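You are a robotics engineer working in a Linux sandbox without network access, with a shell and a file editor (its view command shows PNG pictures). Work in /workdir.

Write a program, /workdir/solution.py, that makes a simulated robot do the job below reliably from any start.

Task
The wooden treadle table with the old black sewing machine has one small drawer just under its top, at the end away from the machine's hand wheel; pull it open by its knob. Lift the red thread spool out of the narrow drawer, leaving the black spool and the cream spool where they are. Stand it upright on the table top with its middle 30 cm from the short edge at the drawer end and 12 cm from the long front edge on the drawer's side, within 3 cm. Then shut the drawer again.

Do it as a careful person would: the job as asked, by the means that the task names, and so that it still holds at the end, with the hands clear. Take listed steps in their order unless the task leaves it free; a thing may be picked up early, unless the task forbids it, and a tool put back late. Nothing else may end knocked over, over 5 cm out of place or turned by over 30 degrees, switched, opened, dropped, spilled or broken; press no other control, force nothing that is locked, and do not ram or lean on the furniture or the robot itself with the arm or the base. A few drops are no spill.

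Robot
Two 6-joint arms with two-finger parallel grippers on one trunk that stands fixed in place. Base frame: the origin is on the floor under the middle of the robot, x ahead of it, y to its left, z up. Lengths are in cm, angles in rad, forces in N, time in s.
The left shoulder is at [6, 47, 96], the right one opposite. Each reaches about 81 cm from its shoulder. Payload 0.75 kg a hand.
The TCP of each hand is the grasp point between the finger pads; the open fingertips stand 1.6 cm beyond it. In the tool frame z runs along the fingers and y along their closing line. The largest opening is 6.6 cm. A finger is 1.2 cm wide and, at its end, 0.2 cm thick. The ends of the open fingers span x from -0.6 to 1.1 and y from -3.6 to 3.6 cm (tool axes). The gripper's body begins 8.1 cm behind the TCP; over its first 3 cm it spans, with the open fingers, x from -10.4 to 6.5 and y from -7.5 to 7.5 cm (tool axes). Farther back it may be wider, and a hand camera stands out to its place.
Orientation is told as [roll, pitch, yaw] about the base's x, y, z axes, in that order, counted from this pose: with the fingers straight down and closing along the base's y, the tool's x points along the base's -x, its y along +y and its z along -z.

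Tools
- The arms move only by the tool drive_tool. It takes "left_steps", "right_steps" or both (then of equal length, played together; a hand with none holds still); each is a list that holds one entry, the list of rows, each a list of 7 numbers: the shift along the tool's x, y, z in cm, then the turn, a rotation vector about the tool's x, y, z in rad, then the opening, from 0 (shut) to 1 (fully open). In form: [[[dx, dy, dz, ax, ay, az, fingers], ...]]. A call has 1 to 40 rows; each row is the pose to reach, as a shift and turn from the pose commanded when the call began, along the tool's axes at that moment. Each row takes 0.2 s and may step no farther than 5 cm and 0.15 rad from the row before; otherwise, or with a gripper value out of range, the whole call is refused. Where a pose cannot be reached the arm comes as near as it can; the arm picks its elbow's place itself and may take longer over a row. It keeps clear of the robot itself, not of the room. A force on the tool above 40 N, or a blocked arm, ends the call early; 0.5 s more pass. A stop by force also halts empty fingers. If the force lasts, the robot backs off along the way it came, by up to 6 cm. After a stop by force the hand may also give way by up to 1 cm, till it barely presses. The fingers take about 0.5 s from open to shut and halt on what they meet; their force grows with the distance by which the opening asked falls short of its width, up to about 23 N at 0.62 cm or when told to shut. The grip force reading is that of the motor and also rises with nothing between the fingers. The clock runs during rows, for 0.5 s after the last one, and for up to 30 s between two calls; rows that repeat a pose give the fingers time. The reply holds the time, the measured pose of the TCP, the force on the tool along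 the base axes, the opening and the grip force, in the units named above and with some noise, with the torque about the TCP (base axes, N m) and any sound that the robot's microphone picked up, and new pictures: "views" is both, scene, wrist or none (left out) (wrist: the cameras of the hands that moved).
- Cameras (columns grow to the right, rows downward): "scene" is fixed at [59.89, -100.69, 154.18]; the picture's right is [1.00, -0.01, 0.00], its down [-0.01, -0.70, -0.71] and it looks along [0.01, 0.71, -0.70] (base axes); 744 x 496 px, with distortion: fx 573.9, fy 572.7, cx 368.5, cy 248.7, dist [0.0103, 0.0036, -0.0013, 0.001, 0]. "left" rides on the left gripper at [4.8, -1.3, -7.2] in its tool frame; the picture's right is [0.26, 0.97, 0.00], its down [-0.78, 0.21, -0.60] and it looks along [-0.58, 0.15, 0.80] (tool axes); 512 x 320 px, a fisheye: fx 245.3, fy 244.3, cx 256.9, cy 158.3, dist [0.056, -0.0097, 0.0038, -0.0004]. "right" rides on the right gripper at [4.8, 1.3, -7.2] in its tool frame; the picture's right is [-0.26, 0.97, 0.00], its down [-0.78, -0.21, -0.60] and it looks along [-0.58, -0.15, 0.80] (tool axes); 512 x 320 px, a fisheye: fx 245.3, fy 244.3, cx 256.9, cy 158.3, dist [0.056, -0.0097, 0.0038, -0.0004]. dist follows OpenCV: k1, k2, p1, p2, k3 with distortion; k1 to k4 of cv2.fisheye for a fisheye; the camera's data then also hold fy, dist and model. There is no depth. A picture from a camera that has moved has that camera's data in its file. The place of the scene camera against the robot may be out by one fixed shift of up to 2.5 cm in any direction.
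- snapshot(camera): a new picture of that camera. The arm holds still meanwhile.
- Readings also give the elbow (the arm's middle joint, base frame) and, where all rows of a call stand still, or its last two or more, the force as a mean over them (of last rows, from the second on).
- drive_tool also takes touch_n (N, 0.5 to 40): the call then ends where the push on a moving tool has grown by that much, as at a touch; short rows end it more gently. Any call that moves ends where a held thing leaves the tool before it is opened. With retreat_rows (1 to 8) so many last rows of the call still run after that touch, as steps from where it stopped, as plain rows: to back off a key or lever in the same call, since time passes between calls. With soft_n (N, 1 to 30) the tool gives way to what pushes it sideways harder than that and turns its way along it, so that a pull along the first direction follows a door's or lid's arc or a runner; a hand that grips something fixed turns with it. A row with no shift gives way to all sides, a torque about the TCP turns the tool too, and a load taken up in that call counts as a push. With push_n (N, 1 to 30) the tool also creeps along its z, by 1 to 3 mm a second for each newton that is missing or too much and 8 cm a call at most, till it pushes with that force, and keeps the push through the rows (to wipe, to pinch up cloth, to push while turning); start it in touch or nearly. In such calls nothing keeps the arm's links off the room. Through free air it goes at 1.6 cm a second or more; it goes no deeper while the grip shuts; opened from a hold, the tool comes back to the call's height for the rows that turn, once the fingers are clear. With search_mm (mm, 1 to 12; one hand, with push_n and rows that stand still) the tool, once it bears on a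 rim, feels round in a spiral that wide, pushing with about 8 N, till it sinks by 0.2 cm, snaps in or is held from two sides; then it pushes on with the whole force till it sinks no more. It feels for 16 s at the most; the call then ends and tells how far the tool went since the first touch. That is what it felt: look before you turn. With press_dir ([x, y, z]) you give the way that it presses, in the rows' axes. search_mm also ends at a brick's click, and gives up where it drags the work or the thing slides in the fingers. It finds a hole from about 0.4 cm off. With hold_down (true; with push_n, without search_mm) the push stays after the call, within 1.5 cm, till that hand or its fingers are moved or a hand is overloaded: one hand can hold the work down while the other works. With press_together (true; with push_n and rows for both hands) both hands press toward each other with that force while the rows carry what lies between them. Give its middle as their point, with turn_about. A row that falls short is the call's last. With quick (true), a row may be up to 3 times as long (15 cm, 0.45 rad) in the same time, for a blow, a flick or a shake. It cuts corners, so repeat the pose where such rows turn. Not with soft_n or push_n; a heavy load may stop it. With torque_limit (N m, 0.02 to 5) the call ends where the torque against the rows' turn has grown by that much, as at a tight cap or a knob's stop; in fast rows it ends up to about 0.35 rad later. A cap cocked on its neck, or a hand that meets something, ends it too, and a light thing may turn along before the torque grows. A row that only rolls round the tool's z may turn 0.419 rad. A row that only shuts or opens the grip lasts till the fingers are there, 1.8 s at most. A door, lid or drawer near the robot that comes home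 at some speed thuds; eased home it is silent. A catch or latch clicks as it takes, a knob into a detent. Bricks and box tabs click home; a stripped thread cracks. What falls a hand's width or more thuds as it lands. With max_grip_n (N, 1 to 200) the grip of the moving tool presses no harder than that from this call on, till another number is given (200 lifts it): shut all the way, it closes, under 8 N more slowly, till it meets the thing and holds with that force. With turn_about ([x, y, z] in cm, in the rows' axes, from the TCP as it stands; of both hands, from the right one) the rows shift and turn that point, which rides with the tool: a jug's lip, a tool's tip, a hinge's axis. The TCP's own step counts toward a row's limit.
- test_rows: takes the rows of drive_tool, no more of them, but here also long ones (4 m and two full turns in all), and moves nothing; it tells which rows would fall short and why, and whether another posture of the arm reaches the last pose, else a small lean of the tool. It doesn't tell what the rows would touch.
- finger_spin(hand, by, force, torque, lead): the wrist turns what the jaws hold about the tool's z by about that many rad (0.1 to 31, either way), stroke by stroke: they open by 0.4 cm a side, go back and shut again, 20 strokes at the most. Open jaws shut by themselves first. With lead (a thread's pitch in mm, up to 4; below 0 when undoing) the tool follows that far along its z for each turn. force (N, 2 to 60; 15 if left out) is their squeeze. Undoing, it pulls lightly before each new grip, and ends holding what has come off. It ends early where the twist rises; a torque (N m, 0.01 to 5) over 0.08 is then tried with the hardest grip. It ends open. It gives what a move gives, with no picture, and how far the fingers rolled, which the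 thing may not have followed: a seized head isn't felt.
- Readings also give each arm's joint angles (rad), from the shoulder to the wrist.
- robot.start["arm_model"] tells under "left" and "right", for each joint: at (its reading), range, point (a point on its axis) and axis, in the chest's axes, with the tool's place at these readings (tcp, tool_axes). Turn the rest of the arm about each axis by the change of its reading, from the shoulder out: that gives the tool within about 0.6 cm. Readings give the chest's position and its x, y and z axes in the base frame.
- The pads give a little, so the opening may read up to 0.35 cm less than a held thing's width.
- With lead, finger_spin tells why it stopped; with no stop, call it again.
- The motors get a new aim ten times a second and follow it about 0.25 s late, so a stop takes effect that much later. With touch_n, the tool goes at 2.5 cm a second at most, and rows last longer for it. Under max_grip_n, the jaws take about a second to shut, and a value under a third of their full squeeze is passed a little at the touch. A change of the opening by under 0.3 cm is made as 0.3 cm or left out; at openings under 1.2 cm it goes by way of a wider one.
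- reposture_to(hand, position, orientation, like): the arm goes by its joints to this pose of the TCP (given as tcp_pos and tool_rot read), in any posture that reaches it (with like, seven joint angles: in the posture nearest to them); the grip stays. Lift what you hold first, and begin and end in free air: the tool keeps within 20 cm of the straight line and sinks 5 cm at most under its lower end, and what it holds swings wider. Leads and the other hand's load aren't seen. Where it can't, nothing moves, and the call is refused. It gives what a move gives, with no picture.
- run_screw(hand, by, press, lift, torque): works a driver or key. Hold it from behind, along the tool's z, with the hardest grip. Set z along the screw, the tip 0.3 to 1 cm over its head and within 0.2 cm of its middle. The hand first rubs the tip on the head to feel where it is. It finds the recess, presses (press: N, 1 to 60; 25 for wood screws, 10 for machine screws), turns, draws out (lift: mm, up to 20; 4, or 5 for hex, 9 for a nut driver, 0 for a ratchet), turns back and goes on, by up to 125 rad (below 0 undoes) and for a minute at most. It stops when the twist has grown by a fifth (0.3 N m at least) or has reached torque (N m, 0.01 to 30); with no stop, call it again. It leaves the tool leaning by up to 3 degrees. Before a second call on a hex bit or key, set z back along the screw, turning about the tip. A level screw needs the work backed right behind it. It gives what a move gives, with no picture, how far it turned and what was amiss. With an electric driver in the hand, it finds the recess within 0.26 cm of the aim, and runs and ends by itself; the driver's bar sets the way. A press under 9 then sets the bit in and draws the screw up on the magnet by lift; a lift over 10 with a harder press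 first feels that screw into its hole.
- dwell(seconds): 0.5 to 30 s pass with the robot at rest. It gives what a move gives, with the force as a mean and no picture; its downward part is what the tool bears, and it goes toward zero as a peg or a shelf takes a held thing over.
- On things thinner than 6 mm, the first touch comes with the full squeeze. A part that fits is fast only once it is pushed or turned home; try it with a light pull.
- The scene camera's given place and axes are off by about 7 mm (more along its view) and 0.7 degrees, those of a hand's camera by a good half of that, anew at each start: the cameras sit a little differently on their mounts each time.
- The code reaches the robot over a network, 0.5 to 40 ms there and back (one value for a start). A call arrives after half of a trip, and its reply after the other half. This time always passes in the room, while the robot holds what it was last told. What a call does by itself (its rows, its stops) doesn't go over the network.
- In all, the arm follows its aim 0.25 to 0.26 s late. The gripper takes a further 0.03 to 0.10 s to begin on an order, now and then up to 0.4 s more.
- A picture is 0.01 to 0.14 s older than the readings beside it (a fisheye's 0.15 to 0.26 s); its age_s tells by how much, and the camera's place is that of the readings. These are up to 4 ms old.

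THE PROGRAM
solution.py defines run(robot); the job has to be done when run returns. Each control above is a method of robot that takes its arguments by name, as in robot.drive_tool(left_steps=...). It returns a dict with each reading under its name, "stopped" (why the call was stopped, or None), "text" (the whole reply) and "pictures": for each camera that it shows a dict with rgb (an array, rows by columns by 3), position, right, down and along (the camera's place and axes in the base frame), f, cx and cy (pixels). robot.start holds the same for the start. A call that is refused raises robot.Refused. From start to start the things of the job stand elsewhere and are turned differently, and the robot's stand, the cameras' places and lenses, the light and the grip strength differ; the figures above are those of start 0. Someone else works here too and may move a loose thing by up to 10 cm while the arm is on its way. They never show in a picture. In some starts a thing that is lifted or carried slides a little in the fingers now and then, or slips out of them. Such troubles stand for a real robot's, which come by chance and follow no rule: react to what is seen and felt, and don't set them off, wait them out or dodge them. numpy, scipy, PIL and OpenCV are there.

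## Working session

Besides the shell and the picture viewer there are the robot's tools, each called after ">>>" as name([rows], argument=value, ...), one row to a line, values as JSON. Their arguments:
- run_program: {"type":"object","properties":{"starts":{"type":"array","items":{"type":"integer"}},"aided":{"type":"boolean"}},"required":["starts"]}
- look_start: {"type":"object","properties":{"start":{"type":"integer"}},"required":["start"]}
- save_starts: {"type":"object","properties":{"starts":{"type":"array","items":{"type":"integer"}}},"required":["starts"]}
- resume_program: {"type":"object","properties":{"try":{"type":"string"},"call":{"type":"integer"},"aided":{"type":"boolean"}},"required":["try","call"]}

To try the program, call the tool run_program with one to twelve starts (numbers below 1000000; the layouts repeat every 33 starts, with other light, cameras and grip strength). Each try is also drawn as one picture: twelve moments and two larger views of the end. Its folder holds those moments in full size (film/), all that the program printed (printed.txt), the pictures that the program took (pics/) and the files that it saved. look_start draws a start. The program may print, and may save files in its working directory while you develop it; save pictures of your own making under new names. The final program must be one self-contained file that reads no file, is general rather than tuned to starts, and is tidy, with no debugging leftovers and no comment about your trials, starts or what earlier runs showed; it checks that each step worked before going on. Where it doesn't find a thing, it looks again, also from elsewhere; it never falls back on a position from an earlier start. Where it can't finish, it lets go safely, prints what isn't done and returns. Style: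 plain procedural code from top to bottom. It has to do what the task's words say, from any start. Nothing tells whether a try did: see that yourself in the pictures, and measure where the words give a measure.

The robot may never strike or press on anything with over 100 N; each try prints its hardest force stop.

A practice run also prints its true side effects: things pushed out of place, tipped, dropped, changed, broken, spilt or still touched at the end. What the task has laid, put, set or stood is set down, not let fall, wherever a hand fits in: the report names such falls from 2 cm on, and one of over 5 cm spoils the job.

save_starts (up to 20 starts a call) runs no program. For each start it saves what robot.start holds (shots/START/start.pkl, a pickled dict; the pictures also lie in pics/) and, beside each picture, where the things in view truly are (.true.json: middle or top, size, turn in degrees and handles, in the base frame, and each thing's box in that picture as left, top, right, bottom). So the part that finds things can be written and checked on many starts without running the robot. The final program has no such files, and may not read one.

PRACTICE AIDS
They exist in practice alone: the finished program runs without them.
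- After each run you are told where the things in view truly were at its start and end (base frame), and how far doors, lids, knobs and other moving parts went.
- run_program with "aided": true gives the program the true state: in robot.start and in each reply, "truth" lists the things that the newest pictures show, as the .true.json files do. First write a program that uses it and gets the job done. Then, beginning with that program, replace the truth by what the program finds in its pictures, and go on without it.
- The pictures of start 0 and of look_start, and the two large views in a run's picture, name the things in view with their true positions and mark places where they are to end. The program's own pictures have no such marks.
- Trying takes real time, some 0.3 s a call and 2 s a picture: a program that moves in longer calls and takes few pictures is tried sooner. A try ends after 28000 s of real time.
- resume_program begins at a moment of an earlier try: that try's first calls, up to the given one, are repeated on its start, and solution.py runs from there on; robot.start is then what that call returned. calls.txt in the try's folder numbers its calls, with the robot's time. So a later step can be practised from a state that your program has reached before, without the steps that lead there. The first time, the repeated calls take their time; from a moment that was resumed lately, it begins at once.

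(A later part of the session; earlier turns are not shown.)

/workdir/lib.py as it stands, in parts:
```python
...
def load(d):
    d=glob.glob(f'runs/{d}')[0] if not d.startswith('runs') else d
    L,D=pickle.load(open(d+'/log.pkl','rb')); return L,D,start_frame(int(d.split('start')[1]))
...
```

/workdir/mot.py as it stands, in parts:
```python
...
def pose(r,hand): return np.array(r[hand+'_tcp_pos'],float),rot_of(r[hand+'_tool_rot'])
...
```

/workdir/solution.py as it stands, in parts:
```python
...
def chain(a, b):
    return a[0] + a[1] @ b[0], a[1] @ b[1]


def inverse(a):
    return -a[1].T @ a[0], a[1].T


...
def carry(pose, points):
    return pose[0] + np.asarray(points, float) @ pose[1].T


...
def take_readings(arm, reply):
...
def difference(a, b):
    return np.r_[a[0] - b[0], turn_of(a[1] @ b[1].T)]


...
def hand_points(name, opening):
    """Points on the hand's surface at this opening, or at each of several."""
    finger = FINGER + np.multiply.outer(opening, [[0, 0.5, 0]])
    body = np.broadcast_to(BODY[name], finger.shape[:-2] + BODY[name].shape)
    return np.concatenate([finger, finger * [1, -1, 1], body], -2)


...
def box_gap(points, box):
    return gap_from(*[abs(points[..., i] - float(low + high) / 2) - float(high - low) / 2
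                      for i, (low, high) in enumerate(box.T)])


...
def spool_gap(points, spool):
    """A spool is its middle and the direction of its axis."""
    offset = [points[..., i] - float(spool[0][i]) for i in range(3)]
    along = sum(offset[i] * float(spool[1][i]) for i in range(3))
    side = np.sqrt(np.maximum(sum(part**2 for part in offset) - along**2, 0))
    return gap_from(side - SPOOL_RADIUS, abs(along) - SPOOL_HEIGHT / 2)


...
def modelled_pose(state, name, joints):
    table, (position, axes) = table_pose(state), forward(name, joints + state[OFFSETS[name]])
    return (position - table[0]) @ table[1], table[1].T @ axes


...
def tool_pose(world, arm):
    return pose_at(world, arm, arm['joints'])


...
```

```bash
cd /workdir && grep -vE "coax plan|pinch plan|look |slid |travel" runs/062_start320/notes.txt | cut -c1-200 | head -150; cat mp.py
```

```text
[2] table 0.94
[2] slide plan left 7.5
[3] vantage [-15.0, -15.0, 23.0] seen 1.0 ease 5.15 swing 0.26 z [0.13, -0.22, -0.97]
[3] path left [-10.47, -13.04, 15.63] lack 0.0
[5] vantage [-13.0, -8.0, 18.0] seen 0.95 ease 4.78 swing 1.35 z [0.22, 0.13, -0.97]
[5] path left [-8.21, -10.99, 11.82] lack 0.0
[7] slide plan left 12.53
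[7] path left [-3.9, -11.38, -2.66] lack 0.0
[12] at knob [0.01, 0.06, -0.09, -0.01, 0.0, 0.01]
[13] knob 2.07 [0.07, -0.06, 0.03, -0.0, 0.0, 0.01]
[24] slide plan left 22.5
[24] slide plan left 22.5
[24] path left [-14.41, -7.32, -3.39] lack 0.0
[28] at knob [0.03, -0.03, 0.05, -0.01, 0.01, 0.02]
[29] knob 2.11 [0.04, -0.03, 0.04, -0.01, 0.02, 0.02]
[42] vantage [-9.0, -14.38, 13.0] seen 0.96 ease 3.99 swing 2.69 z [0.06, -0.3, -0.95]
[42] path left [-5.65, -12.43, 5.57] lack 0.0
[44] vantage [-18.0, -8.38, 12.0] seen 1.0 ease 4.58 swing 1.02 z [-0.07, -0.25, -0.97]
[44] path left [-13.4, -10.44, 5.31] lack 0.0
[46] vantage [-14.0, -9.38, 3.5] seen 0.86 ease 1.3 swing 1.23 z [0.54, 0.09, -0.84]
[46] path left [-6.15, -9.64, 0.58] lack 0.0
[48] vantage [-11.0, -13.88, 3.0] seen 0.91 ease 1.31 swing 0.36 z [0.5, 0.0, -0.87]
[48] path left [-3.35, -12.92, -0.29] lack 0.0
[50] standing [-1.08, -8.48, 86.96, -5.4] [4.21, -13.45, 63.35, 46.25] [-13.1, -8.49, 46.23, -1.05]
[50] red in drawer [4.21, -13.45, -6.8, 0.0, 0.0, 1.0, 63.35, 46.25] [4.21, -13.45, -6.8, 0.0, 0.0, 1.0, 63.35, 46.25]
[50] mark
[50] coax choice left 0.01 0.42 [1.4, 54.43, -84.68, 1.12, 0.81, 0.96, 0.6, 9.82, -3.21]
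[50] path left [-1.98, -10.38, 2.21] lack 0.0
[56]   feel [0.01, -10.32, -0.51] [0.14, -0.18, 0.14] [-8.9, 9.9, 8.1] 
[57]   feel [0.59, -10.35, -0.61] [0.14, -0.05, 0.29] [-9.0, 7.5, 10.1] 
[58]   feel [1.17, -10.37, -0.72] [0.02, -0.25, 0.36] [-9.9, 9.1, 11.0] 
[59]   feel [1.75, -10.39, -0.83] [0.1, -0.2, 0.4] [-9.9, 10.2, 10.5] 
[60]   feel [2.33, -10.42, -0.93] [0.24, -0.14, 0.66] [-9.6, 8.6, 12.3] 
[61]   feel [2.91, -10.44, -1.04] [0.31, -0.16, 0.85] [-9.6, 9.5, 12.4] 
[62] vantage [-9.0, -14.38, 13.0] seen 0.96 ease 3.98 swing 3.3 z [0.06, -0.3, -0.95]
[62] path left [-5.64, -12.44, 5.57] lack 0.0
[65] vantage [-18.0, -8.38, 12.0] seen 1.0 ease 4.58 swing 1.02 z [-0.07, -0.25, -0.97]
[65] path left [-13.39, -10.44, 5.31] lack 0.0
[67] vantage [-14.0, -9.38, 3.5] seen 0.86 ease 1.3 swing 1.22 z [0.54, 0.09, -0.84]
[67] path left [-6.15, -9.64, 0.57] lack 0.0
[69] vantage [-11.0, -13.88, 3.0] seen 0.91 ease 1.3 swing 0.33 z [0.5, 0.0, -0.87]
[69] path left [-3.35, -12.92, -0.29] lack 0.0
[71] standing [4.12, -13.45, 66.54, 44.33] [-0.98, -8.42, 79.63, -5.55] [-13.04, -8.46, 45.0, -1.05]
[71] red in drawer [4.12, -13.45, -6.8, 0.0, 0.0, 1.0, 66.54, 44.33] [4.12, -13.45, -6.8, 0.0, 0.0, 1.0, 66.54, 44.33]
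[71] mark
[71] coax choice left -0.0 0.51 [2.69, 55.03, -84.48, 1.09, 0.89, 1.05, 0.61, 10.17, 17.62]
[71] path left [-1.63, -12.83, 2.28] lack 0.0
[77]   feel [0.31, -12.51, -0.56] [0.16, 0.09, 0.09] [-8.6, 10.7, 7.2] 
[78]   feel [0.86, -12.31, -0.66] [-0.02, 0.03, -0.02] [-9.6, 10.7, 7.6] 
[79]   feel [1.4, -12.12, -0.76] [0.08, -0.11, 0.05] [-9.3, 10.2, 7.5] 
[80]   feel [1.95, -11.92, -0.85] [-0.03, 0.07, 0.0] [-9.6, 11.4, 7.5] 
[81]   feel [2.49, -11.72, -0.95] [-0.07, 0.08, -0.08] [-10.4, 10.3, 8.1] 
[82]   feel [3.04, -11.52, -1.05] [-0.05, 0.05, 0.1] [-9.3, 10.5, 7.7] 
[83]   feel [3.58, -11.33, -1.14] [0.14, -0.03, 0.02] [-10.0, 10.4, 7.3] 
[84]   feel [4.13, -11.13, -1.24] [0.01, -0.06, 0.04] [-10.5, 10.4, 8.8] 
[85]   feel [4.67, -10.93, -1.34] [-0.02, -0.29, 0.1] [-10.5, 10.1, 8.9] 
[86]   feel [5.22, -10.73, -1.44] [-0.02, -0.11, 0.24] [-9.8, 7.4, 9.4] 
[87]   feel [5.76, -10.53, -1.53] [0.06, -0.19, 0.24] [-12.5, 8.8, 10.7] 
[88]   pressed [0.11, 0.2, 0.14] [-6.8, 15.7, 12.6]
[89]   dragged [0.22, 0.13, 0.22] [13.5, -10.0, -8.6]
[90]   dragged [0.33, 0.13, 0.51] [13.1, -8.2, -6.5]
[92] vantage [-9.0, -14.38, 13.0] seen 0.96 ease 3.98 swing 3.42 z [0.06, -0.3, -0.95]
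[92] path left [-5.64, -12.44, 5.57] lack 0.0
[95] vantage [-18.0, -8.38, 12.0] seen 1.0 ease 4.58 swing 1.02 z [-0.07, -0.25, -0.97]
[95] path left [-13.39, -10.44, 5.31] lack 0.0
[97] vantage [-14.0, -9.38, 3.5] seen 0.86 ease 1.3 swing 1.22 z [0.54, 0.09, -0.84]
[97] path left [-6.15, -9.64, 0.57] lack 0.0
[99] vantage [-11.0, -13.88, 3.0] seen 0.91 ease 1.31 swing 0.36 z [0.5, 0.0, -0.87]
[99] path left [-3.35, -12.92, -0.29] lack 0.0
[101] standing [3.24, -13.77, 67.83, 49.03] [-13.04, -8.46, 41.57, -0.75] [-14.62, -11.31, 0.95, -0.75]
[101] red in drawer [3.24, -13.77, -6.8, 0.0, 0.0, 1.0, 67.83, 49.03] [3.19, -13.79, -6.8, 0.0, 0.0, 1.0, 67.83, 47.93]
[101] mark
[101] coax choice left 0.51 1.36 [4.14, 65.31, -85.49, 1.25, 1.58, 1.69, 0.71, 25.15, 0.19]
[101] path left [-2.46, -10.99, 3.57] lack 0.0
[104] red again [3.26, -13.63, -6.8, 0.07, 0.16, 17.0, 0.67]
[106] red again [3.2, -13.65, -6.8, -0.02, 0.07, 17.97, 0.73]
[107]   feel [-0.38, -10.84, 0.82] [0.03, -0.07, -0.07] [-8.6, 9.6, 7.5] 
[108]   feel [0.14, -10.79, 0.57] [0.08, 0.05, -0.02] [-7.9, 8.9, 7.7] 
[109]   feel [0.67, -10.74, 0.33] [-0.02, 0.04, 0.05] [-9.1, 9.7, 8.3] 
[110]   feel [1.19, -10.69, 0.09] [-0.09, 0.05, -0.11] [-8.9, 9.7, 8.5] 
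[111]   feel [1.71, -10.64, -0.16] [0.13, -0.09, 0.12] [-8.1, 9.5, 7.9] 
[112]   feel [2.23, -10.59, -0.4] [-0.09, 0.0, -0.06] [-8.6, 10.7, 9.2] 
[113]   feel [2.75, -10.53, -0.64] [-0.03, 0.05, 0.05] [-9.9, 10.4, 8.1] 
[114]   feel [3.27, -10.48, -0.89] [-0.02, 0.09, -0.06] [-9.4, 10.4, 7.6] 
[115]   feel [3.79, -10.43, -1.13] [0.06, -0.02, -0.0] [-10.3, 10.7, 8.4] 
[116]   feel [4.31, -10.38, -1.37] [-0.08, 0.19, -0.2] [-9.7, 9.7, 8.6] 
[117]   feel [4.84, -10.33, -1.62] [0.03, -0.07, -0.01] [-9.1, 10.7, 7.2] 
[118]   pressed [-0.0, 0.09, -0.16] [-5.7, 15.5, 9.5]
[119]   dragged [-0.09, 0.03, -0.24] [11.6, -10.7, -13.5]
[120]   dragged [-0.14, -0.05, -0.23] [11.6, -9.6, -14.5]
[122] vantage [-9.0, -14.38, 13.0] seen 0.96 ease 3.98 swing 3.07 z [0.06, -0.3, -0.95]
[122] path left [-5.64, -12.44, 5.57] lack 0.0
[125] vantage [-18.0, -8.38, 12.0] seen 1.0 ease 4.58 swing 1.02 z [-0.07, -0.25, -0.97]
[125] path left [-13.4, -10.44, 5.31] lack 0.0
[127] vantage [-14.0, -9.38, 3.5] seen 0.86 ease 1.3 swing 1.22 z [0.54, 0.09, -0.84]
[127] path left [-6.15, -9.64, 0.57] lack 0.0
[129] vantage [-11.0, -13.88, 3.0] seen 0.91 ease 1.31 swing 0.36 z [0.5, 0.0, -0.87]
[129] path left [-3.35, -12.92, -0.29] lack 0.0
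[131] standing [1.55, -14.3, 87.03, 57.49] [-13.07, -8.49, 43.67, -1.05] [-14.76, -11.18, 2.2, -0.75]
[131] red in drawer [1.55, -14.3, -6.8, 0.0, 0.0, 1.0, 87.03, 57.49] [1.54, -14.29, -6.8, 0.0, 0.0, 1.0, 86.83, 57.17]
[131] mark
[131] coax choice left 0.22 5.65 [-0.28, 60.38, -90.0, 0.9, 0.23, 20.67, -7.3, 8.0]
[131] path left [-2.27, -13.98, 4.38] lack 0.0
[134] red again [1.51, -14.37, -6.8, -0.04, -0.07, 9.9, 0.67]
[136] red again [1.57, -14.18, -6.8, 0.02, 0.12, 7.78, 0.52]
[137] vantage [-9.0, -14.38, 13.0] seen 0.96 ease 3.98 swing 3.18 z [0.06, -0.3, -0.95]
[137] path left [-5.64, -12.44, 5.57] lack 0.0
[140] vantage [-18.0, -8.38, 12.0] seen 1.0 ease 4.58 swing 1.03 z [-0.07, -0.25, -0.97]
[140] path left [-13.39, -10.44, 5.31] lack 0.0
[142] vantage [-14.0, -9.38, 3.5] seen 0.86 ease 1.3 swing 1.22 z [0.54, 0.09, -0.84]
[142] path left [-6.15, -9.64, 0.57] lack 0.0
[144] vantage [-11.0, -13.88, 3.0] seen 0.91 ease 1.3 swing 0.36 z [0.5, 0.0, -0.87]
[144] path left [-3.35, -12.92, -0.29] lack 0.0
[146] standing [1.54, -14.33, 83.98, 57.52] [-13.11, -8.52, 43.95, -1.05] [-14.52, -11.3, 0.89, -0.75]
[146] red in drawer [1.54, -14.33, -6.8, 0.0, 0.0, 1.0, 83.98, 57.52] [1.52, -14.32, -6.8, 0.0, 0.0, 1.0, 83.34, 56.98]
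[146] mark
[146] coax choice left 0.22 5.61 [-0.23, 60.32, -90.0, 0.9, 0.23, 20.9, -6.71, 8.0]
[146] path left [-2.26, -14.02, 4.4] lack 0.0
[149] red again [1.51, -14.27, -6.8, -0.03, 0.06, 10.41, 0.65]
[151] red again [1.57, -14.3, -6.8, 0.03, 0.03, 8.43, 0.54]
[152] vantage [-9.0, -14.38, 13.0] seen 0.96 ease 3.98 swing 3.17 z [0.06, -0.3, -0.95]
[152] path left [-5.64, -12.44, 5.57] lack 0.0
[155] vantage [-18.0, -8.38, 12.0] seen 1.0 ease 4.58 swing 1.02 z [-0.07, -0.25, -0.97]
[155] path left [-13.39, -10.44, 5.31] lack 0.0
[157] vantage [-14.0, -9.38, 3.5] seen 0.86 ease 1.3 swing 1.22 z [0.54, 0.09, -0.84]
[157] path left [-6.15, -9.64, 0.57] lack 0.0
[159] vantage [-11.0, -13.88, 3.0] seen 0.91 ease 1.3 swing 0.35 z [0.5, 0.0, -0.87]
[159] path left [-3.35, -12.92, -0.29] lack 0.0
[161] standing [1.55, -14.36, 87.07, 55.92] [-13.1, -8.49, 44.01, -1.2]
[161] red in drawer [1.55, -14.36, -6.8, 0.0, 0.0, 1.0, 87.07, 55.92] [1.54, -14.35, -6.8, 0.0, 0.0, 1.0, 87.08, 55.71]
[161] mark
[161] coax choice left 0.22 5.65 [-0.37, 60.42, -90.0, 0.9, 0.23, 21.23, -7.04, 8.0]
[161] path left [-2.26, -14.03, 4.43] lack 0.0
[164] red again [1.57, -14.26, -6.8, 0.03, 0.09, 10.72, 0.62]
[166] red again [1.6, -14.33, -6.8, 0.06, 0.02, 7.51, 0.54]
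[167] vantage [-9.0, -14.38, 13.0] seen 0.96 ease 3.98 swing 3.16 z [0.06, -0.3, -0.95]
[167] path left [-5.64, -12.44, 5.57] lack 0.0
[170] vantage [-18.0, -8.38, 12.0] seen 1.0 ease 4.58 swing 1.02 z [-0.07, -0.25, -0.97]
[170] path left [-13.39, -10.44, 5.31] lack 0.0
[172] vantage [-14.0, -9.38, 3.5] seen 0.86 ease 1.3 swing 1.23 z [0.54, 0.09, -0.84]
[172] path left [-6.15, -9.64, 0.57] lack 0.0
[174] vantage [-11.0, -13.88, 3.0] seen 0.91 ease 1.3 swing 0.35 z [0.5, 0.0, -0.87]
[174] path left [-3.35, -12.92, -0.29] lack 0.0
[176] standing [1.52, -14.36, 86.48, 54.01] [-13.13, -8.49, 44.7, -1.05] [-14.73, -11.24, 0.89, -0.75]
[176] red in drawer [1.52, -14.36, -6.8, 0.0, 0.0, 1.0, 86.48, 54.01] [1.53, -14.35, -6.8, 0.0, 0.0, 1.0, 86.42, 54.4]
[176] mark
[176] coax choice left 0.22 5.65 [-1.33, 60.63, -90.0, 0.9, 0.24, 20.55, -6.35, 8.0]
[176] path left [-2.29, -13.97, 4.37] lack 0.0
[179] red again [1.55, -14.27, -6.8, 0.03, 0.09, 9.96, 0.65]
[182]   feel [-0.25, -14.1, 1.61] [0.01, -0.02, -0.06] [-7.8, 10.4, 6.4] 
import sys,glob,cv2,numpy as np
run,lo,hi=sys.argv[1],int(sys.argv[2]),int(sys.argv[3]); cols=int(sys.argv[4]) if len(sys.argv)>4 else 4
fs=[f for f in sorted(glob.glob(f'runs/{run}/pics/*.png')) if lo<=int(f.split('/')[-1].split('_')[0])<=hi and 'scene' not in f]
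W=1600//cols; ims=[]
for f in fs[:24]:
    im=cv2.imread(f); im=cv2.resize((255*(im/255.)**.7).astype('u1'),(W,W*5//8),interpolation=cv2.INTER_AREA); cv2.putText(im,f.split('/')[-1][:-4],(4,16),0,.55,(0,255,0),2); ims.append(im)
while len(ims)%cols: ims.append(ims[0]*0)
cv2.imwrite('z.png',np.vstack([np.hstack(ims[i:i+cols]) for i in range(0,len(ims),cols)])); print(len(fs))
```

```bash
cd /workdir && python3 mp.py 062_start320 40 101 4; ls runs/062_start320/pics | head -60 | tr '\n' ' '; grep -E "coax plan" runs/062_start320/notes.txt | head -24 | cut -c1-220
```

```text
13
000_left.json 000_left.png 000_right.json 000_right.png 000_scene.json 000_scene.png 006_left.json 006_left.png 008_left.json 008_left.png 011_left.json 011_left.png 029_left.json 029_left.png 032_left.json 032_left.png 051_left.json 051_left.png 054_left.json 054_left.png 056_left.json 056_left.png 059_left.json 059_left.png 061_left.json 061_left.png 065_left.json 065_left.png 068_left.json 068_left.png 080_left.json 080_left.png 083_left.json 083_left.png 085_left.json 085_left.png 087_left.json 087_left.png 091_left.json 091_left.png 093_left.json 093_left.png 116_left.json 116_left.png 118_left.json 118_left.png 120_left.json 120_left.png 122_left.json 122_left.png 126_left.json 126_left.png 128_left.json 128_left.png 149_left.json 149_left.png 152_left.json 152_left.png 154_left.json 154_left.png [50] coax plan left 8 -0.78 room -0.35 ease 1.6 worth -0.13 end [-3.43, -1.42] [-0.12, 62.0, -90.0, 0.79, 0.05, 18.53, -4.71, 7.68]
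[50] coax plan left 8 -0.62 room -0.27 ease 1.66 worth -0.33 end [-3.63, -1.55] [-0.01, 62.0, 90.0, 0.3, 0.1, 18.88, -3.77, 7.87]
[50] coax plan left 9 -0.27 room 0.01 ease 1.19 worth -0.11 end [3.25, -2.97] [1.4, 54.43, -84.68, 1.12, 0.81, 0.96, 0.6, 9.82, -3.21]
[50] coax plan left 9 -0.45 room -0.03 ease 0.81 worth -0.11 end [3.22, -2.97] [-7.08, 53.53, 89.96, 1.16, 0.89, 0.99, 0.61, 18.01, -2.33]
[50] coax plan right 8 -2.6 room -0.83 ease 0.4 worth 0.14 end [-3.08, -2.97] [33.69, 48.89, -90.0, 0.9, 0.58, 41.87, -26.66, 7.35]
[50] coax plan right 8 -2.63 room -0.81 ease 0.43 worth 0.0 end [-3.67, -2.94] [30.05, 57.47, 90.0, 1.09, 0.26, 40.48, -23.74, 7.93]
[50] coax plan right 9 -4.42 room -0.05 ease -0.33 worth -2.32 end [3.5, -2.97] [21.58, 54.0, -74.6, 0.74, 0.03, 0.71, 0.71, 4.14, -0.89]
[50] coax plan right 9 -5.34 room -0.03 ease -2.85 worth -0.07 end [3.28, -2.97] [-8.19, 53.52, 89.89, 1.16, 0.84, 0.93, 0.72, 21.53, 9.44]
[71] coax plan left 8 -0.66 room -0.26 ease 1.76 worth -0.35 end [-2.74, -1.29] [0.17, 62.0, -90.0, 0.3, 0.05, 19.6, -6.61, 6.91]
[71] coax plan left 8 -0.59 room -0.26 ease 1.68 worth -0.33 end [-3.85, -1.46] [-0.1, 62.0, 90.0, 0.3, 0.05, 20.22, -4.28, 8.0]
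[71] coax plan left 9 -0.39 room -0.0 ease 1.26 worth -0.26 end [3.07, -2.97] [2.69, 55.03, -84.48, 1.09, 0.89, 1.05, 0.61, 10.17, 17.62]
[71] coax plan left 9 -0.58 room -0.06 ease 1.32 worth -0.17 end [3.22, -2.97] [-4.02, 54.33, 94.29, 1.11, 0.81, 0.9, 0.71, 5.71, 18.94]
[71] coax plan right 8 -2.95 room -0.89 ease 0.4 worth 0.03 end [-3.48, -2.97] [31.74, 55.49, -90.0, 0.9, 0.1, 44.98, -24.98, 7.66]
[71] coax plan right 8 -2.89 room -0.89 ease 0.44 worth 0.07 end [-3.55, -2.96] [29.68, 57.68, 90.0, 0.91, 0.47, 41.31, -23.07, 7.73]
[71] coax plan right 9 -5.53 room -0.08 ease -2.88 worth -0.13 end [2.99, -2.97] [-2.87, 53.75, -88.5, 1.13, 1.01, 1.13, 0.69, 25.72, 4.0]
[71] coax plan right 9 -5.54 room -0.09 ease -2.84 worth -0.03 end [3.18, -2.97] [-11.4, 53.89, 88.65, 1.16, 0.89, 0.94, 0.63, 23.04, 4.41]
[101] coax plan left 8 0.44 room 0.03 ease 2.0 worth -0.33 end [-4.75, -1.39] [0.07, 62.0, -90.0, 0.31, 0.1, 20.1, -7.38, 8.0]
[101] coax plan left 8 0.44 room 0.03 ease 1.92 worth -0.33 end [-4.74, -1.46] [0.0, 62.0, 90.0, 0.3, 0.1, 20.02, -6.8, 7.99]
[101] coax plan left 9 0.87 room 0.51 ease 1.61 worth 0.1 end [1.5, -2.97] [4.14, 65.31, -85.49, 1.25, 1.58, 1.69, 0.71, 25.15, 0.19]
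[101] coax plan left 9 0.65 room 0.51 ease 1.68 worth 0.1 end [2.23, -2.97] [-2.78, 67.08, 91.5, 1.37, 1.8, 0.96, 0.7, 21.72, 13.59]
[101] coax plan right 8 -1.9 room -0.39 ease 0.25 worth -0.48 end [-1.1, -2.95] [27.14, 61.99, -90.0, 0.3, 0.05, 21.33, -19.91, 4.32]
[101] coax plan right 8 -2.07 room -0.39 ease 0.06 worth -0.49 end [-4.62, -2.83] [23.27, 62.0, 90.0, 0.3, 0.05, 22.45, -20.2, 7.82]
[101] coax plan right 9 -4.88 room 0.3 ease -3.09 worth -0.05 end [2.04, -2.97] [-5.96, 58.28, -90.86, 1.11, 1.02, 1.14, 0.67, 28.25, 6.28]
[101] coax plan right 9 -4.91 room 0.27 ease -3.03 worth -0.08 end [2.16, -2.97] [-11.24, 57.75, 89.62, 1.11, 1.0, 1.02, 0.62, 13.35, 5.88]
```

View /workdir/z.png

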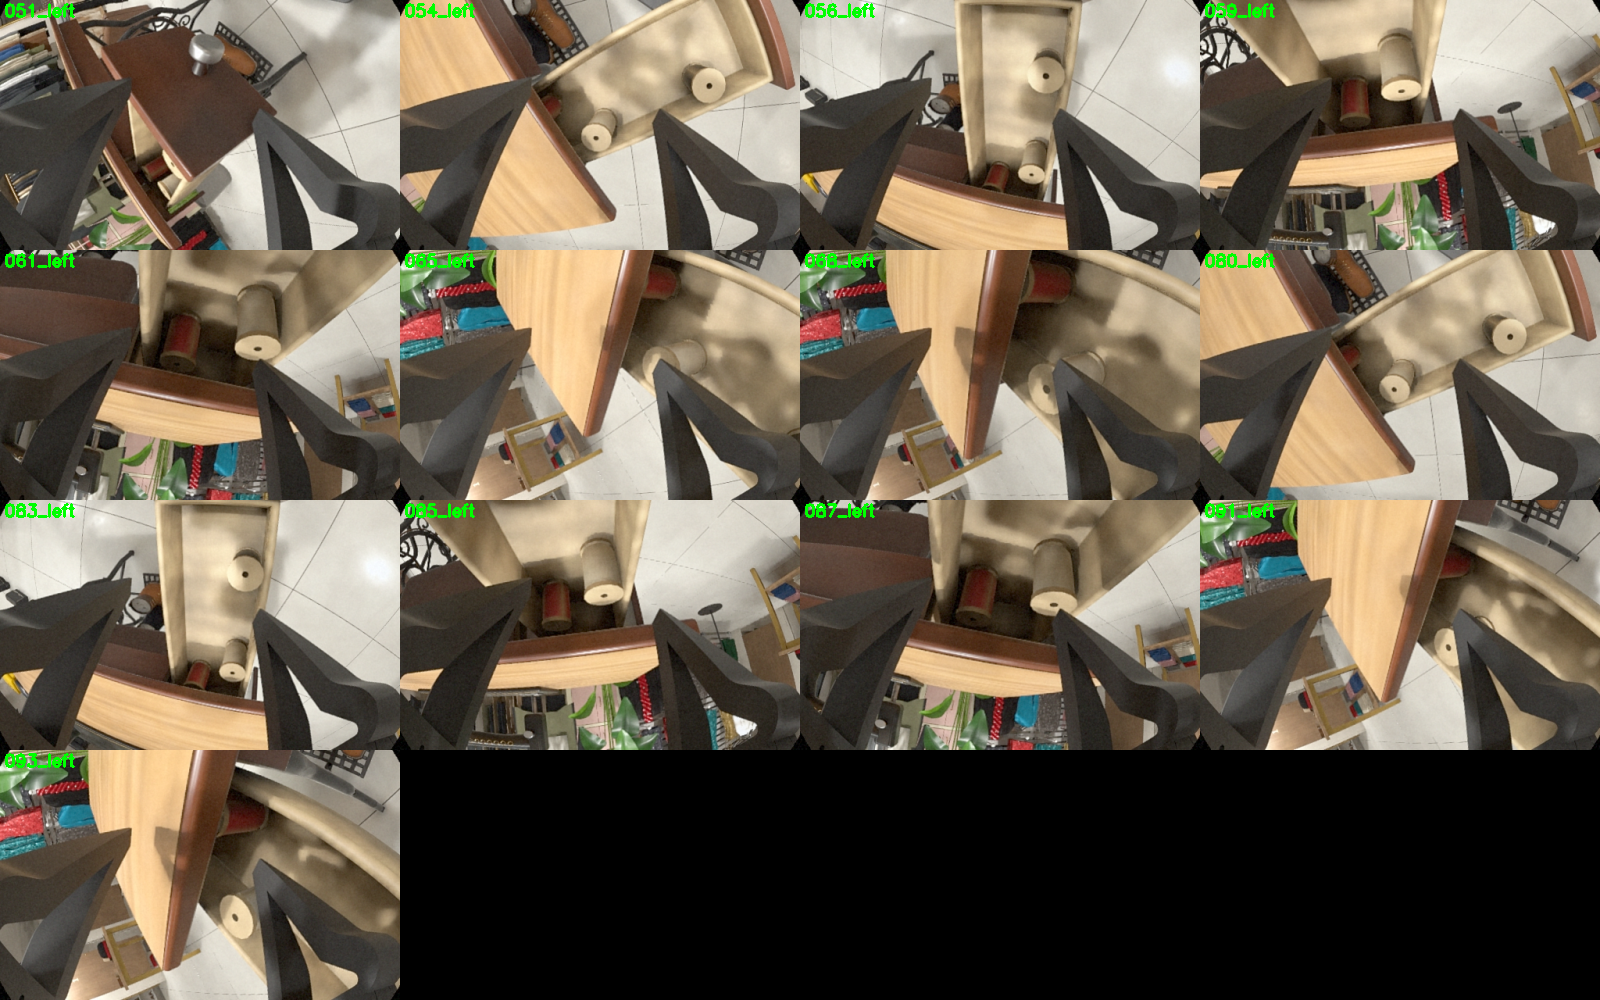

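```bash
cd /workdir && python3 mp.py 062_start320 115 160 4; sed -n 1,400p runs/062_start320/calls.txt | sed -n 100,116p | cut -c1-160
```

```text
11
100 233.8 s drive_tool
101 233.8 s snapshot
102 261.8 s drive_tool
103 265.9 s drive_tool
104 265.9 s snapshot
105 267.5 s drive_tool
106 267.6 s snapshot
107 269.0 s drive_tool
108 270.1 s drive_tool
109 271.2 s drive_tool
110 272.4 s drive_tool
111 273.5 s drive_tool
112 274.6 s drive_tool
113 275.7 s drive_tool
114 276.9 s drive_tool
115 278.0 s drive_tool
116 279.1 s drive_tool
```

View /workdir/z.png

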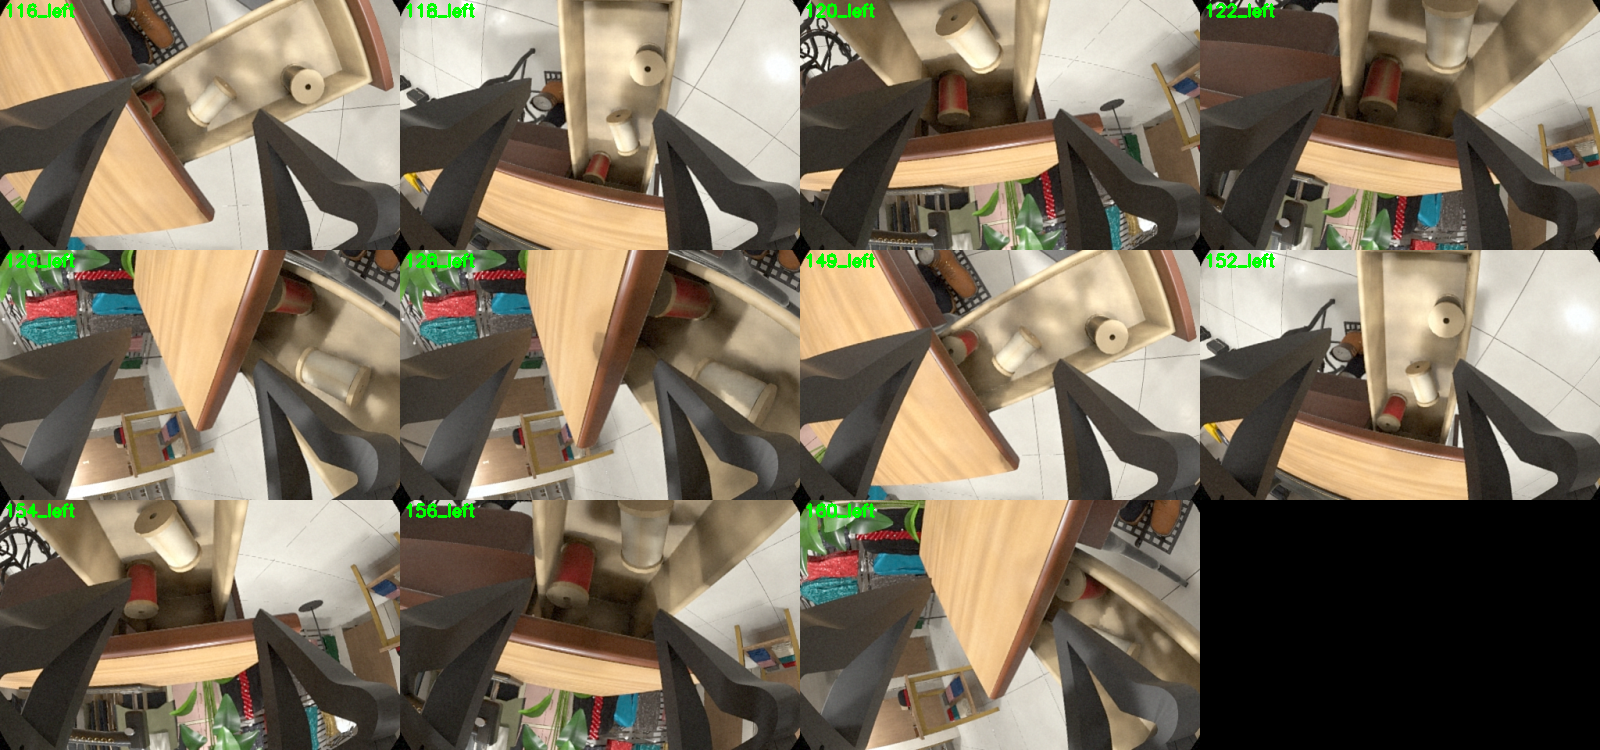

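```bash
cd /workdir && cat rs.sh; cat s20.py | head -40; grep -n "DEV" src/e_move.py | cut -c1-200; grep -n "look " runs/062_start320/notes.txt | sed -n 8,24p | cut -c1-200
```

```text
#!/bin/bash
echo "CASE=('$1',$2); ARGS=${3:-4}; FRESH=${4:-0}" > case.py; ./mk.sh src/f_spool.py src/f_stroke.py src/g_job.py ${5:-e9.py} case.py
import pickle,numpy as np,sys,glob,os
import solution as S, old_sol as O
from multiprocessing import Pool
np.set_printoptions(precision=2,suppress=True,linewidth=170)
def job(d):
    out=[]
    if 'in hand' not in (open(d+'/notes.txt').read() if os.path.exists(d+'/notes.txt') else ''): return out
    log,data=pickle.load(open(d+'/log.pkl','rb'))
    for k in [k for k in data if k['kind']=='held']:
        class R:
            def snapshot(s,camera): return log[k['n']][2]
        r=[]
        for M in (S,O):
            M.tool_pose=lambda w,a:k['pose']
            r.append(M.spool_in_hand(R(),{'pulled':22.5},{'name':k['hand'],'mount':k['mount'],'width':k['width'],'held':k['held']}))
        out.append((d[5:],k['n'],*[np.r_[(x[0]-k['held'][0]),np.degrees(np.arccos(min(1,x[1]@k['held'][1])))] for x in r]))
    return out
res=sum(Pool(2).map(job,sorted(glob.glob('runs/0[3-9]*_start*'))),[])
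print(len(res))
for r in res:
    if max(np.linalg.norm(x[:3])+x[3]/20 for x in r[2:])>0.75: print(*r)
75:    note('look', name, 'x', x * [1, 1, 1, 57, 57, 57, 1], 'share', share, 'sd', np.sqrt(np.diag(spread))[:3], 'pulled', world['pulled'] + x[6], 'chi', x @ np.linalg.solve(expected, x))  # DEV
76:    keep(kind='look', hand=name, eye=nudge(eye, x), mount=arm['mount'], share=share, pulled=world['pulled'] + x[6], read=arm['read'], joints=arm['joints'], spread=spread, width=arm['width'], others
145:        note('  feel', pose[0], -miss, arm['force'], (stopped or '')[:40])  # DEV
206:    note('path', arm['name'], goal[0], 'lack', best[1])  # DEV
213:        if stopped: note('TRAVEL STOPPED', stopped)  # DEV
236:    note('vantage', np.array(eye, float), 'seen', seen[best], 'ease', ease[best], 'swing', swing[best], 'z', ATTITUDES[best][:, 2])  # DEV
273:        note('table', share)  # DEV
332:    note('slide plan', best[1], best[3])  # DEV
346:        note('  slid', aim, done[-1], arm['width'], arm['force'], (stopped or '')[:60])  # DEV
371:    note('at knob', difference(tool_pose(world, arm), grip))  # DEV
373:    note('knob', arm['width'], difference(tool_pose(world, arm), grip))  # DEV
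41:[46] look left x [0.06, -0.04, -0.04, 0.18, -0.15, -0.02, -0.0] share 0.97 sd [0.18, 0.09, 0.08] pulled 22.52 chi 0.3
44:[48] look left x [-0.16, 0.03, -0.1, 0.28, -0.15, 0.28, 0.0] share 0.91 sd [0.16, 0.07, 0.05] pulled 22.52 chi 1.23
47:[50] look left x [-0.25, -0.01, -0.03, 0.27, 0.0, 0.16, 0.0] share 0.92 sd [0.15, 0.07, 0.05] pulled 22.53 chi 1.35
61:[53] look left x [0.14, 0.07, 0.11, -0.11, 0.16, 0.12, -0.0] share 0.95 sd [0.09, 0.07, 0.09] pulled 22.53 chi 0.71
62:[55] look left x [0.04, 0.03, -0.0, -0.02, 0.32, 0.02, 0.0] share 0.89 sd [0.1, 0.06, 0.07] pulled 22.53 chi 0.41
71:[65] look left x [-0.01, -0.16, 0.03, 0.23, -0.12, -0.26, 0.0] share 0.97 sd [0.09, 0.09, 0.04] pulled 22.53 chi 0.83
74:[67] look left x [0.13, -0.01, -0.01, 0.13, -0.25, -0.13, -0.0] share 0.98 sd [0.17, 0.1, 0.09] pulled 22.53 chi 0.56
77:[69] look left x [-0.14, 0.01, -0.1, 0.16, -0.22, 0.27, 0.0] share 0.91 sd [0.16, 0.07, 0.04] pulled 22.53 chi 1.15
80:[71] look left x [-0.21, -0.05, 0.06, 0.19, -0.1, 0.15, 0.0] share 0.89 sd [0.15, 0.06, 0.04] pulled 22.53 chi 1.24
94:[74] look left x [0.11, 0.05, 0.04, -0.05, 0.19, 0.04, 0.0] share 0.8 sd [0.09, 0.1, 0.09] pulled 22.53 chi 0.42
95:[76] look left x [0.1, 0.08, -0.02, -0.08, 0.19, 0.08, 0.0] share 0.79 sd [0.1, 0.09, 0.07] pulled 22.53 chi 0.39
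112:[95] look left x [-0.06, -0.05, -0.03, 0.33, 0.05, -0.32, 0.0] share 0.96 sd [0.09, 0.09, 0.04] pulled 22.53 chi 0.75
115:[97] look left x [0.14, -0.02, -0.01, 0.07, -0.29, 0.06, -0.0] share 0.98 sd [0.17, 0.1, 0.08] pulled 22.53 chi 0.58
118:[99] look left x [-0.14, -0.01, -0.05, 0.11, -0.19, 0.22, 0.0] share 0.9 sd [0.16, 0.07, 0.05] pulled 22.53 chi 0.84
121:[101] look left x [-0.16, -0.02, 0.02, 0.17, -0.17, 0.06, 0.0] share 0.91 sd [0.15, 0.07, 0.04] pulled 22.53 chi 0.76
135:[104] look left x [0.1, 0.11, -0.0, -0.08, 0.22, 0.13, 0.0] share 0.94 sd [0.1, 0.07, 0.1] pulled 22.53 chi 0.51
137:[106] look left x [0.08, 0.04, 0.02, -0.07, 0.2, 0.06, 0.0] share 0.92 sd [0.11, 0.06, 0.07] pulled 22.53 chi 0.3
```

```bash
cd /workdir && cat > s22.py <<'E'
import pickle,numpy as np,sys
import solution as S
np.set_printoptions(precision=2,suppress=True,linewidth=190)
run,m,lo,hi=sys.argv[1],*map(int,sys.argv[2:5])
log,data=pickle.load(open(f'runs/{run}/log.pkl','rb'))
w=pickle.loads(pickle.load(open(f'runs/{run}/marks.pkl','rb'))[m])
name=sys.argv[5] if len(sys.argv)>5 else w['working']
arm=w['arms'][name]
print('others',[o[0] for o in w['others']],'red',w['red'][0],'caution',w['caution'])
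k=[k for k in data if k['kind']=='look' and k['n']<=lo][-1]
true=S.chain(k['eye'],S.inverse(k['mount']))
arm['rest']=S.difference(true,S.modelled_pose(w['state'],name,k['joints']))
local=S.hand_points(name,6.6)
for n in range(lo,hi+1):
    r=log[n][2]
    if log[n][0]!='drive_tool': continue
    S.take_readings(arm,r); pose=S.tool_pose(w,arm); P=S.carry(pose,local)
    out=[]
    for o in sorted(w['others'],key=lambda o:-o[0][0])[:1]+[w['red']]:
        g=S.spool_gap(P,o); i=g.argmin(); out+=[round(float(g[i]),2),local[i],P[i]-o[0]]
    g=S.box_gap(P,S.TOP+[[.5],[-.5]])-.5; i=g.argmin()
    print(n,pose[0],*out[:4],'| top',round(float(g[i]),2),local[i],r[name+'_ft_force'],[v for kk,v in r.items() if 'sound' in kk or 'heard' in kk])
E
python3 s22.py 062_start320 50 55 62; python3 s22.py 062_start320 71 76 92
```

```text
others [array([-1.08, -8.48, -6.8 ]), array([-13.1 ,  -8.49,  -6.8 ])] red [  4.21 -13.45  -6.8 ] caution 0.0
56 [  0.15 -10.51  -0.36] 0.12 [-0.2   3.58  1.6 ] [ 0.46 -1.5   2.62] 3.71 | top 1.32 [ 0.8 -3.3  1.6] [-8.9, 9.9, 8.1] []
57 [  0.74 -10.4   -0.33] 0.23 [-0.2   3.58  1.6 ] [ 1.07 -1.43  2.65] 3.22 | top 1.39 [ 0.8 -3.3  1.6] [-9.0, 7.5, 10.1] []
58 [  1.19 -10.62  -0.37] 0.27 [-0.38  3.78  1.15] [ 1.05 -1.41  2.72] 2.75 | top 1.33 [ 0.8 -3.3  1.6] [-9.9, 9.1, 11.0] []
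59 [  1.85 -10.59  -0.43] 0.29 [-0.55  3.99  0.7 ] [ 1.24 -1.17  2.77] 2.23 | top 1.25 [-0.91  3.46 -0.2 ] [-9.9, 10.2, 10.5] []
60 [  2.56 -10.56  -0.27] 0.54 [-0.73  4.19  0.25] [ 1.49 -0.99  3.  ] 1.71 | top 0.77 [-1.08  3.5  -0.65] [-9.6, 8.6, 12.3] []
61 [  3.22 -10.59  -0.19] 0.74 [-0.91  4.4  -0.2 ] [ 1.67 -0.85  3.18] 1.31 | top 0.36 [-1.44  3.58 -1.55] [-9.6, 9.5, 12.4] []
62 [ -2.22 -10.16   1.61] 2.21 [-0.2   3.58  1.6 ] [-1.95 -1.15  4.6 ] 6.44 | top 2.94 [-0.2  3.3  1.6] [9.3, -10.6, -10.7] []
others [array([-0.98, -8.42, -6.8 ]), array([-13.04,  -8.46,  -6.8 ])] red [  4.12 -13.45  -6.8 ] caution 0.08
77 [  0.48 -12.42  -0.47] 1.5 [-0.73  4.19  0.25] [-0.72 -2.98  2.8 ] 2.64 | top 1.26 [ 0.8 -3.3  1.6] [-8.6, 10.7, 7.2] []
78 [  0.84 -12.29  -0.68] 1.2 [-0.91  4.4  -0.2 ] [-0.85 -2.65  2.72] 2.32 | top 1.04 [ 0.8 -3.3  1.6] [-9.6, 10.7, 7.6] []
79 [  1.49 -12.22  -0.71] 0.97 [-1.08  4.6  -0.65] [-0.68 -2.43  2.77] 1.69 | top 1.03 [ 0.8 -3.3  1.6] [-9.3, 10.2, 7.5] []
80 [  1.92 -11.85  -0.85] 0.51 [-1.26  4.81 -1.1 ] [-0.75 -1.89  2.75] 1.39 | top 0.87 [ 0.8 -3.3  1.6] [-9.6, 11.4, 7.5] []
81 [  2.42 -11.64  -1.03] 0.14 [-1.26  4.81 -1.1 ] [-0.26 -1.7   2.57] 1.03 | top 0.68 [ 0.8 -3.3  1.6] [-10.4, 10.3, 8.1] []
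82 [  2.99 -11.47  -0.95] 0.15 [-1.26  4.81 -1.1 ] [ 0.31 -1.52  2.65] 0.66 | top 0.77 [ 0.8 -3.3  1.6] [-9.3, 10.5, 7.7] []
83 [  3.73 -11.36  -1.12] 0.08 [-1.44  5.01 -1.55] [ 0.57 -1.23  2.58] 0.25 | top 0.6 [ 0.8 -3.3  1.6] [-10.0, 10.4, 7.3] []
84 [  4.14 -11.19  -1.2 ] -0.01 [-1.44  5.01 -1.55] [ 0.98 -1.06  2.49] 0.24 | top 0.52 [ 0.8 -3.3  1.6] [-10.5, 10.4, 8.8] []
85 [  4.65 -11.22  -1.24] 0.06 [-1.61  5.22 -2.  ] [ 1.02 -0.9   2.56] 0.08 | top 0.48 [ 0.8 -3.3  1.6] [-10.5, 10.1, 8.9] []
86 [  5.19 -10.84  -1.2 ] 0.1 [-1.61  5.22 -2.  ] [ 1.57 -0.54  2.59] 0.29 | top 0.23 [-2.14  3.74 -3.35] [-9.8, 7.4, 9.4] []
87 [  5.83 -10.72  -1.3 ] 0.17 [-1.79  5.42 -2.45] [ 1.7  -0.25  2.61] 0.28 | top -0.02 [-2.5   3.82 -4.25] [-12.5, 8.8, 10.7] []
88 [  5.87 -11.84  -1.4 ] 0.2 [-1.96  5.63 -2.9 ] [ 1.24 -1.17  2.66] -0.61 | top -0.0 [-2.5   3.82 -4.25] [-6.8, 15.7, 12.6] []
89 [  4.93 -11.91  -1.32] 0.11 [-1.79  5.42 -2.45] [ 0.8  -1.42  2.61] -0.52 | top 0.4 [ 0.8 -3.3  1.6] [13.5, -10.0, -8.6] []
90 [  3.99 -12.06  -1.03] 0.33 [-1.61  5.22 -2.  ] [ 0.36 -1.72  2.79] -0.41 | top 0.67 [-1.79  3.66 -2.45] [13.1, -8.2, -6.5] []
91 [  3.82 -11.23  -0.92] 0.23 [-1.26  4.81 -1.1 ] [ 1.14 -1.25  2.71] 0.36 | top 0.66 [-1.61  3.62 -2.  ] [9.2, -12.9, -11.1] []
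92 [ -1.83 -13.25   2.25] 4.07 [-0.2   3.58  1.6 ] [-1.6  -4.34  5.22] 5.73 | top 2.47 [-0.2  3.3  1.6] [8.5, -10.6, -11.8] []
```

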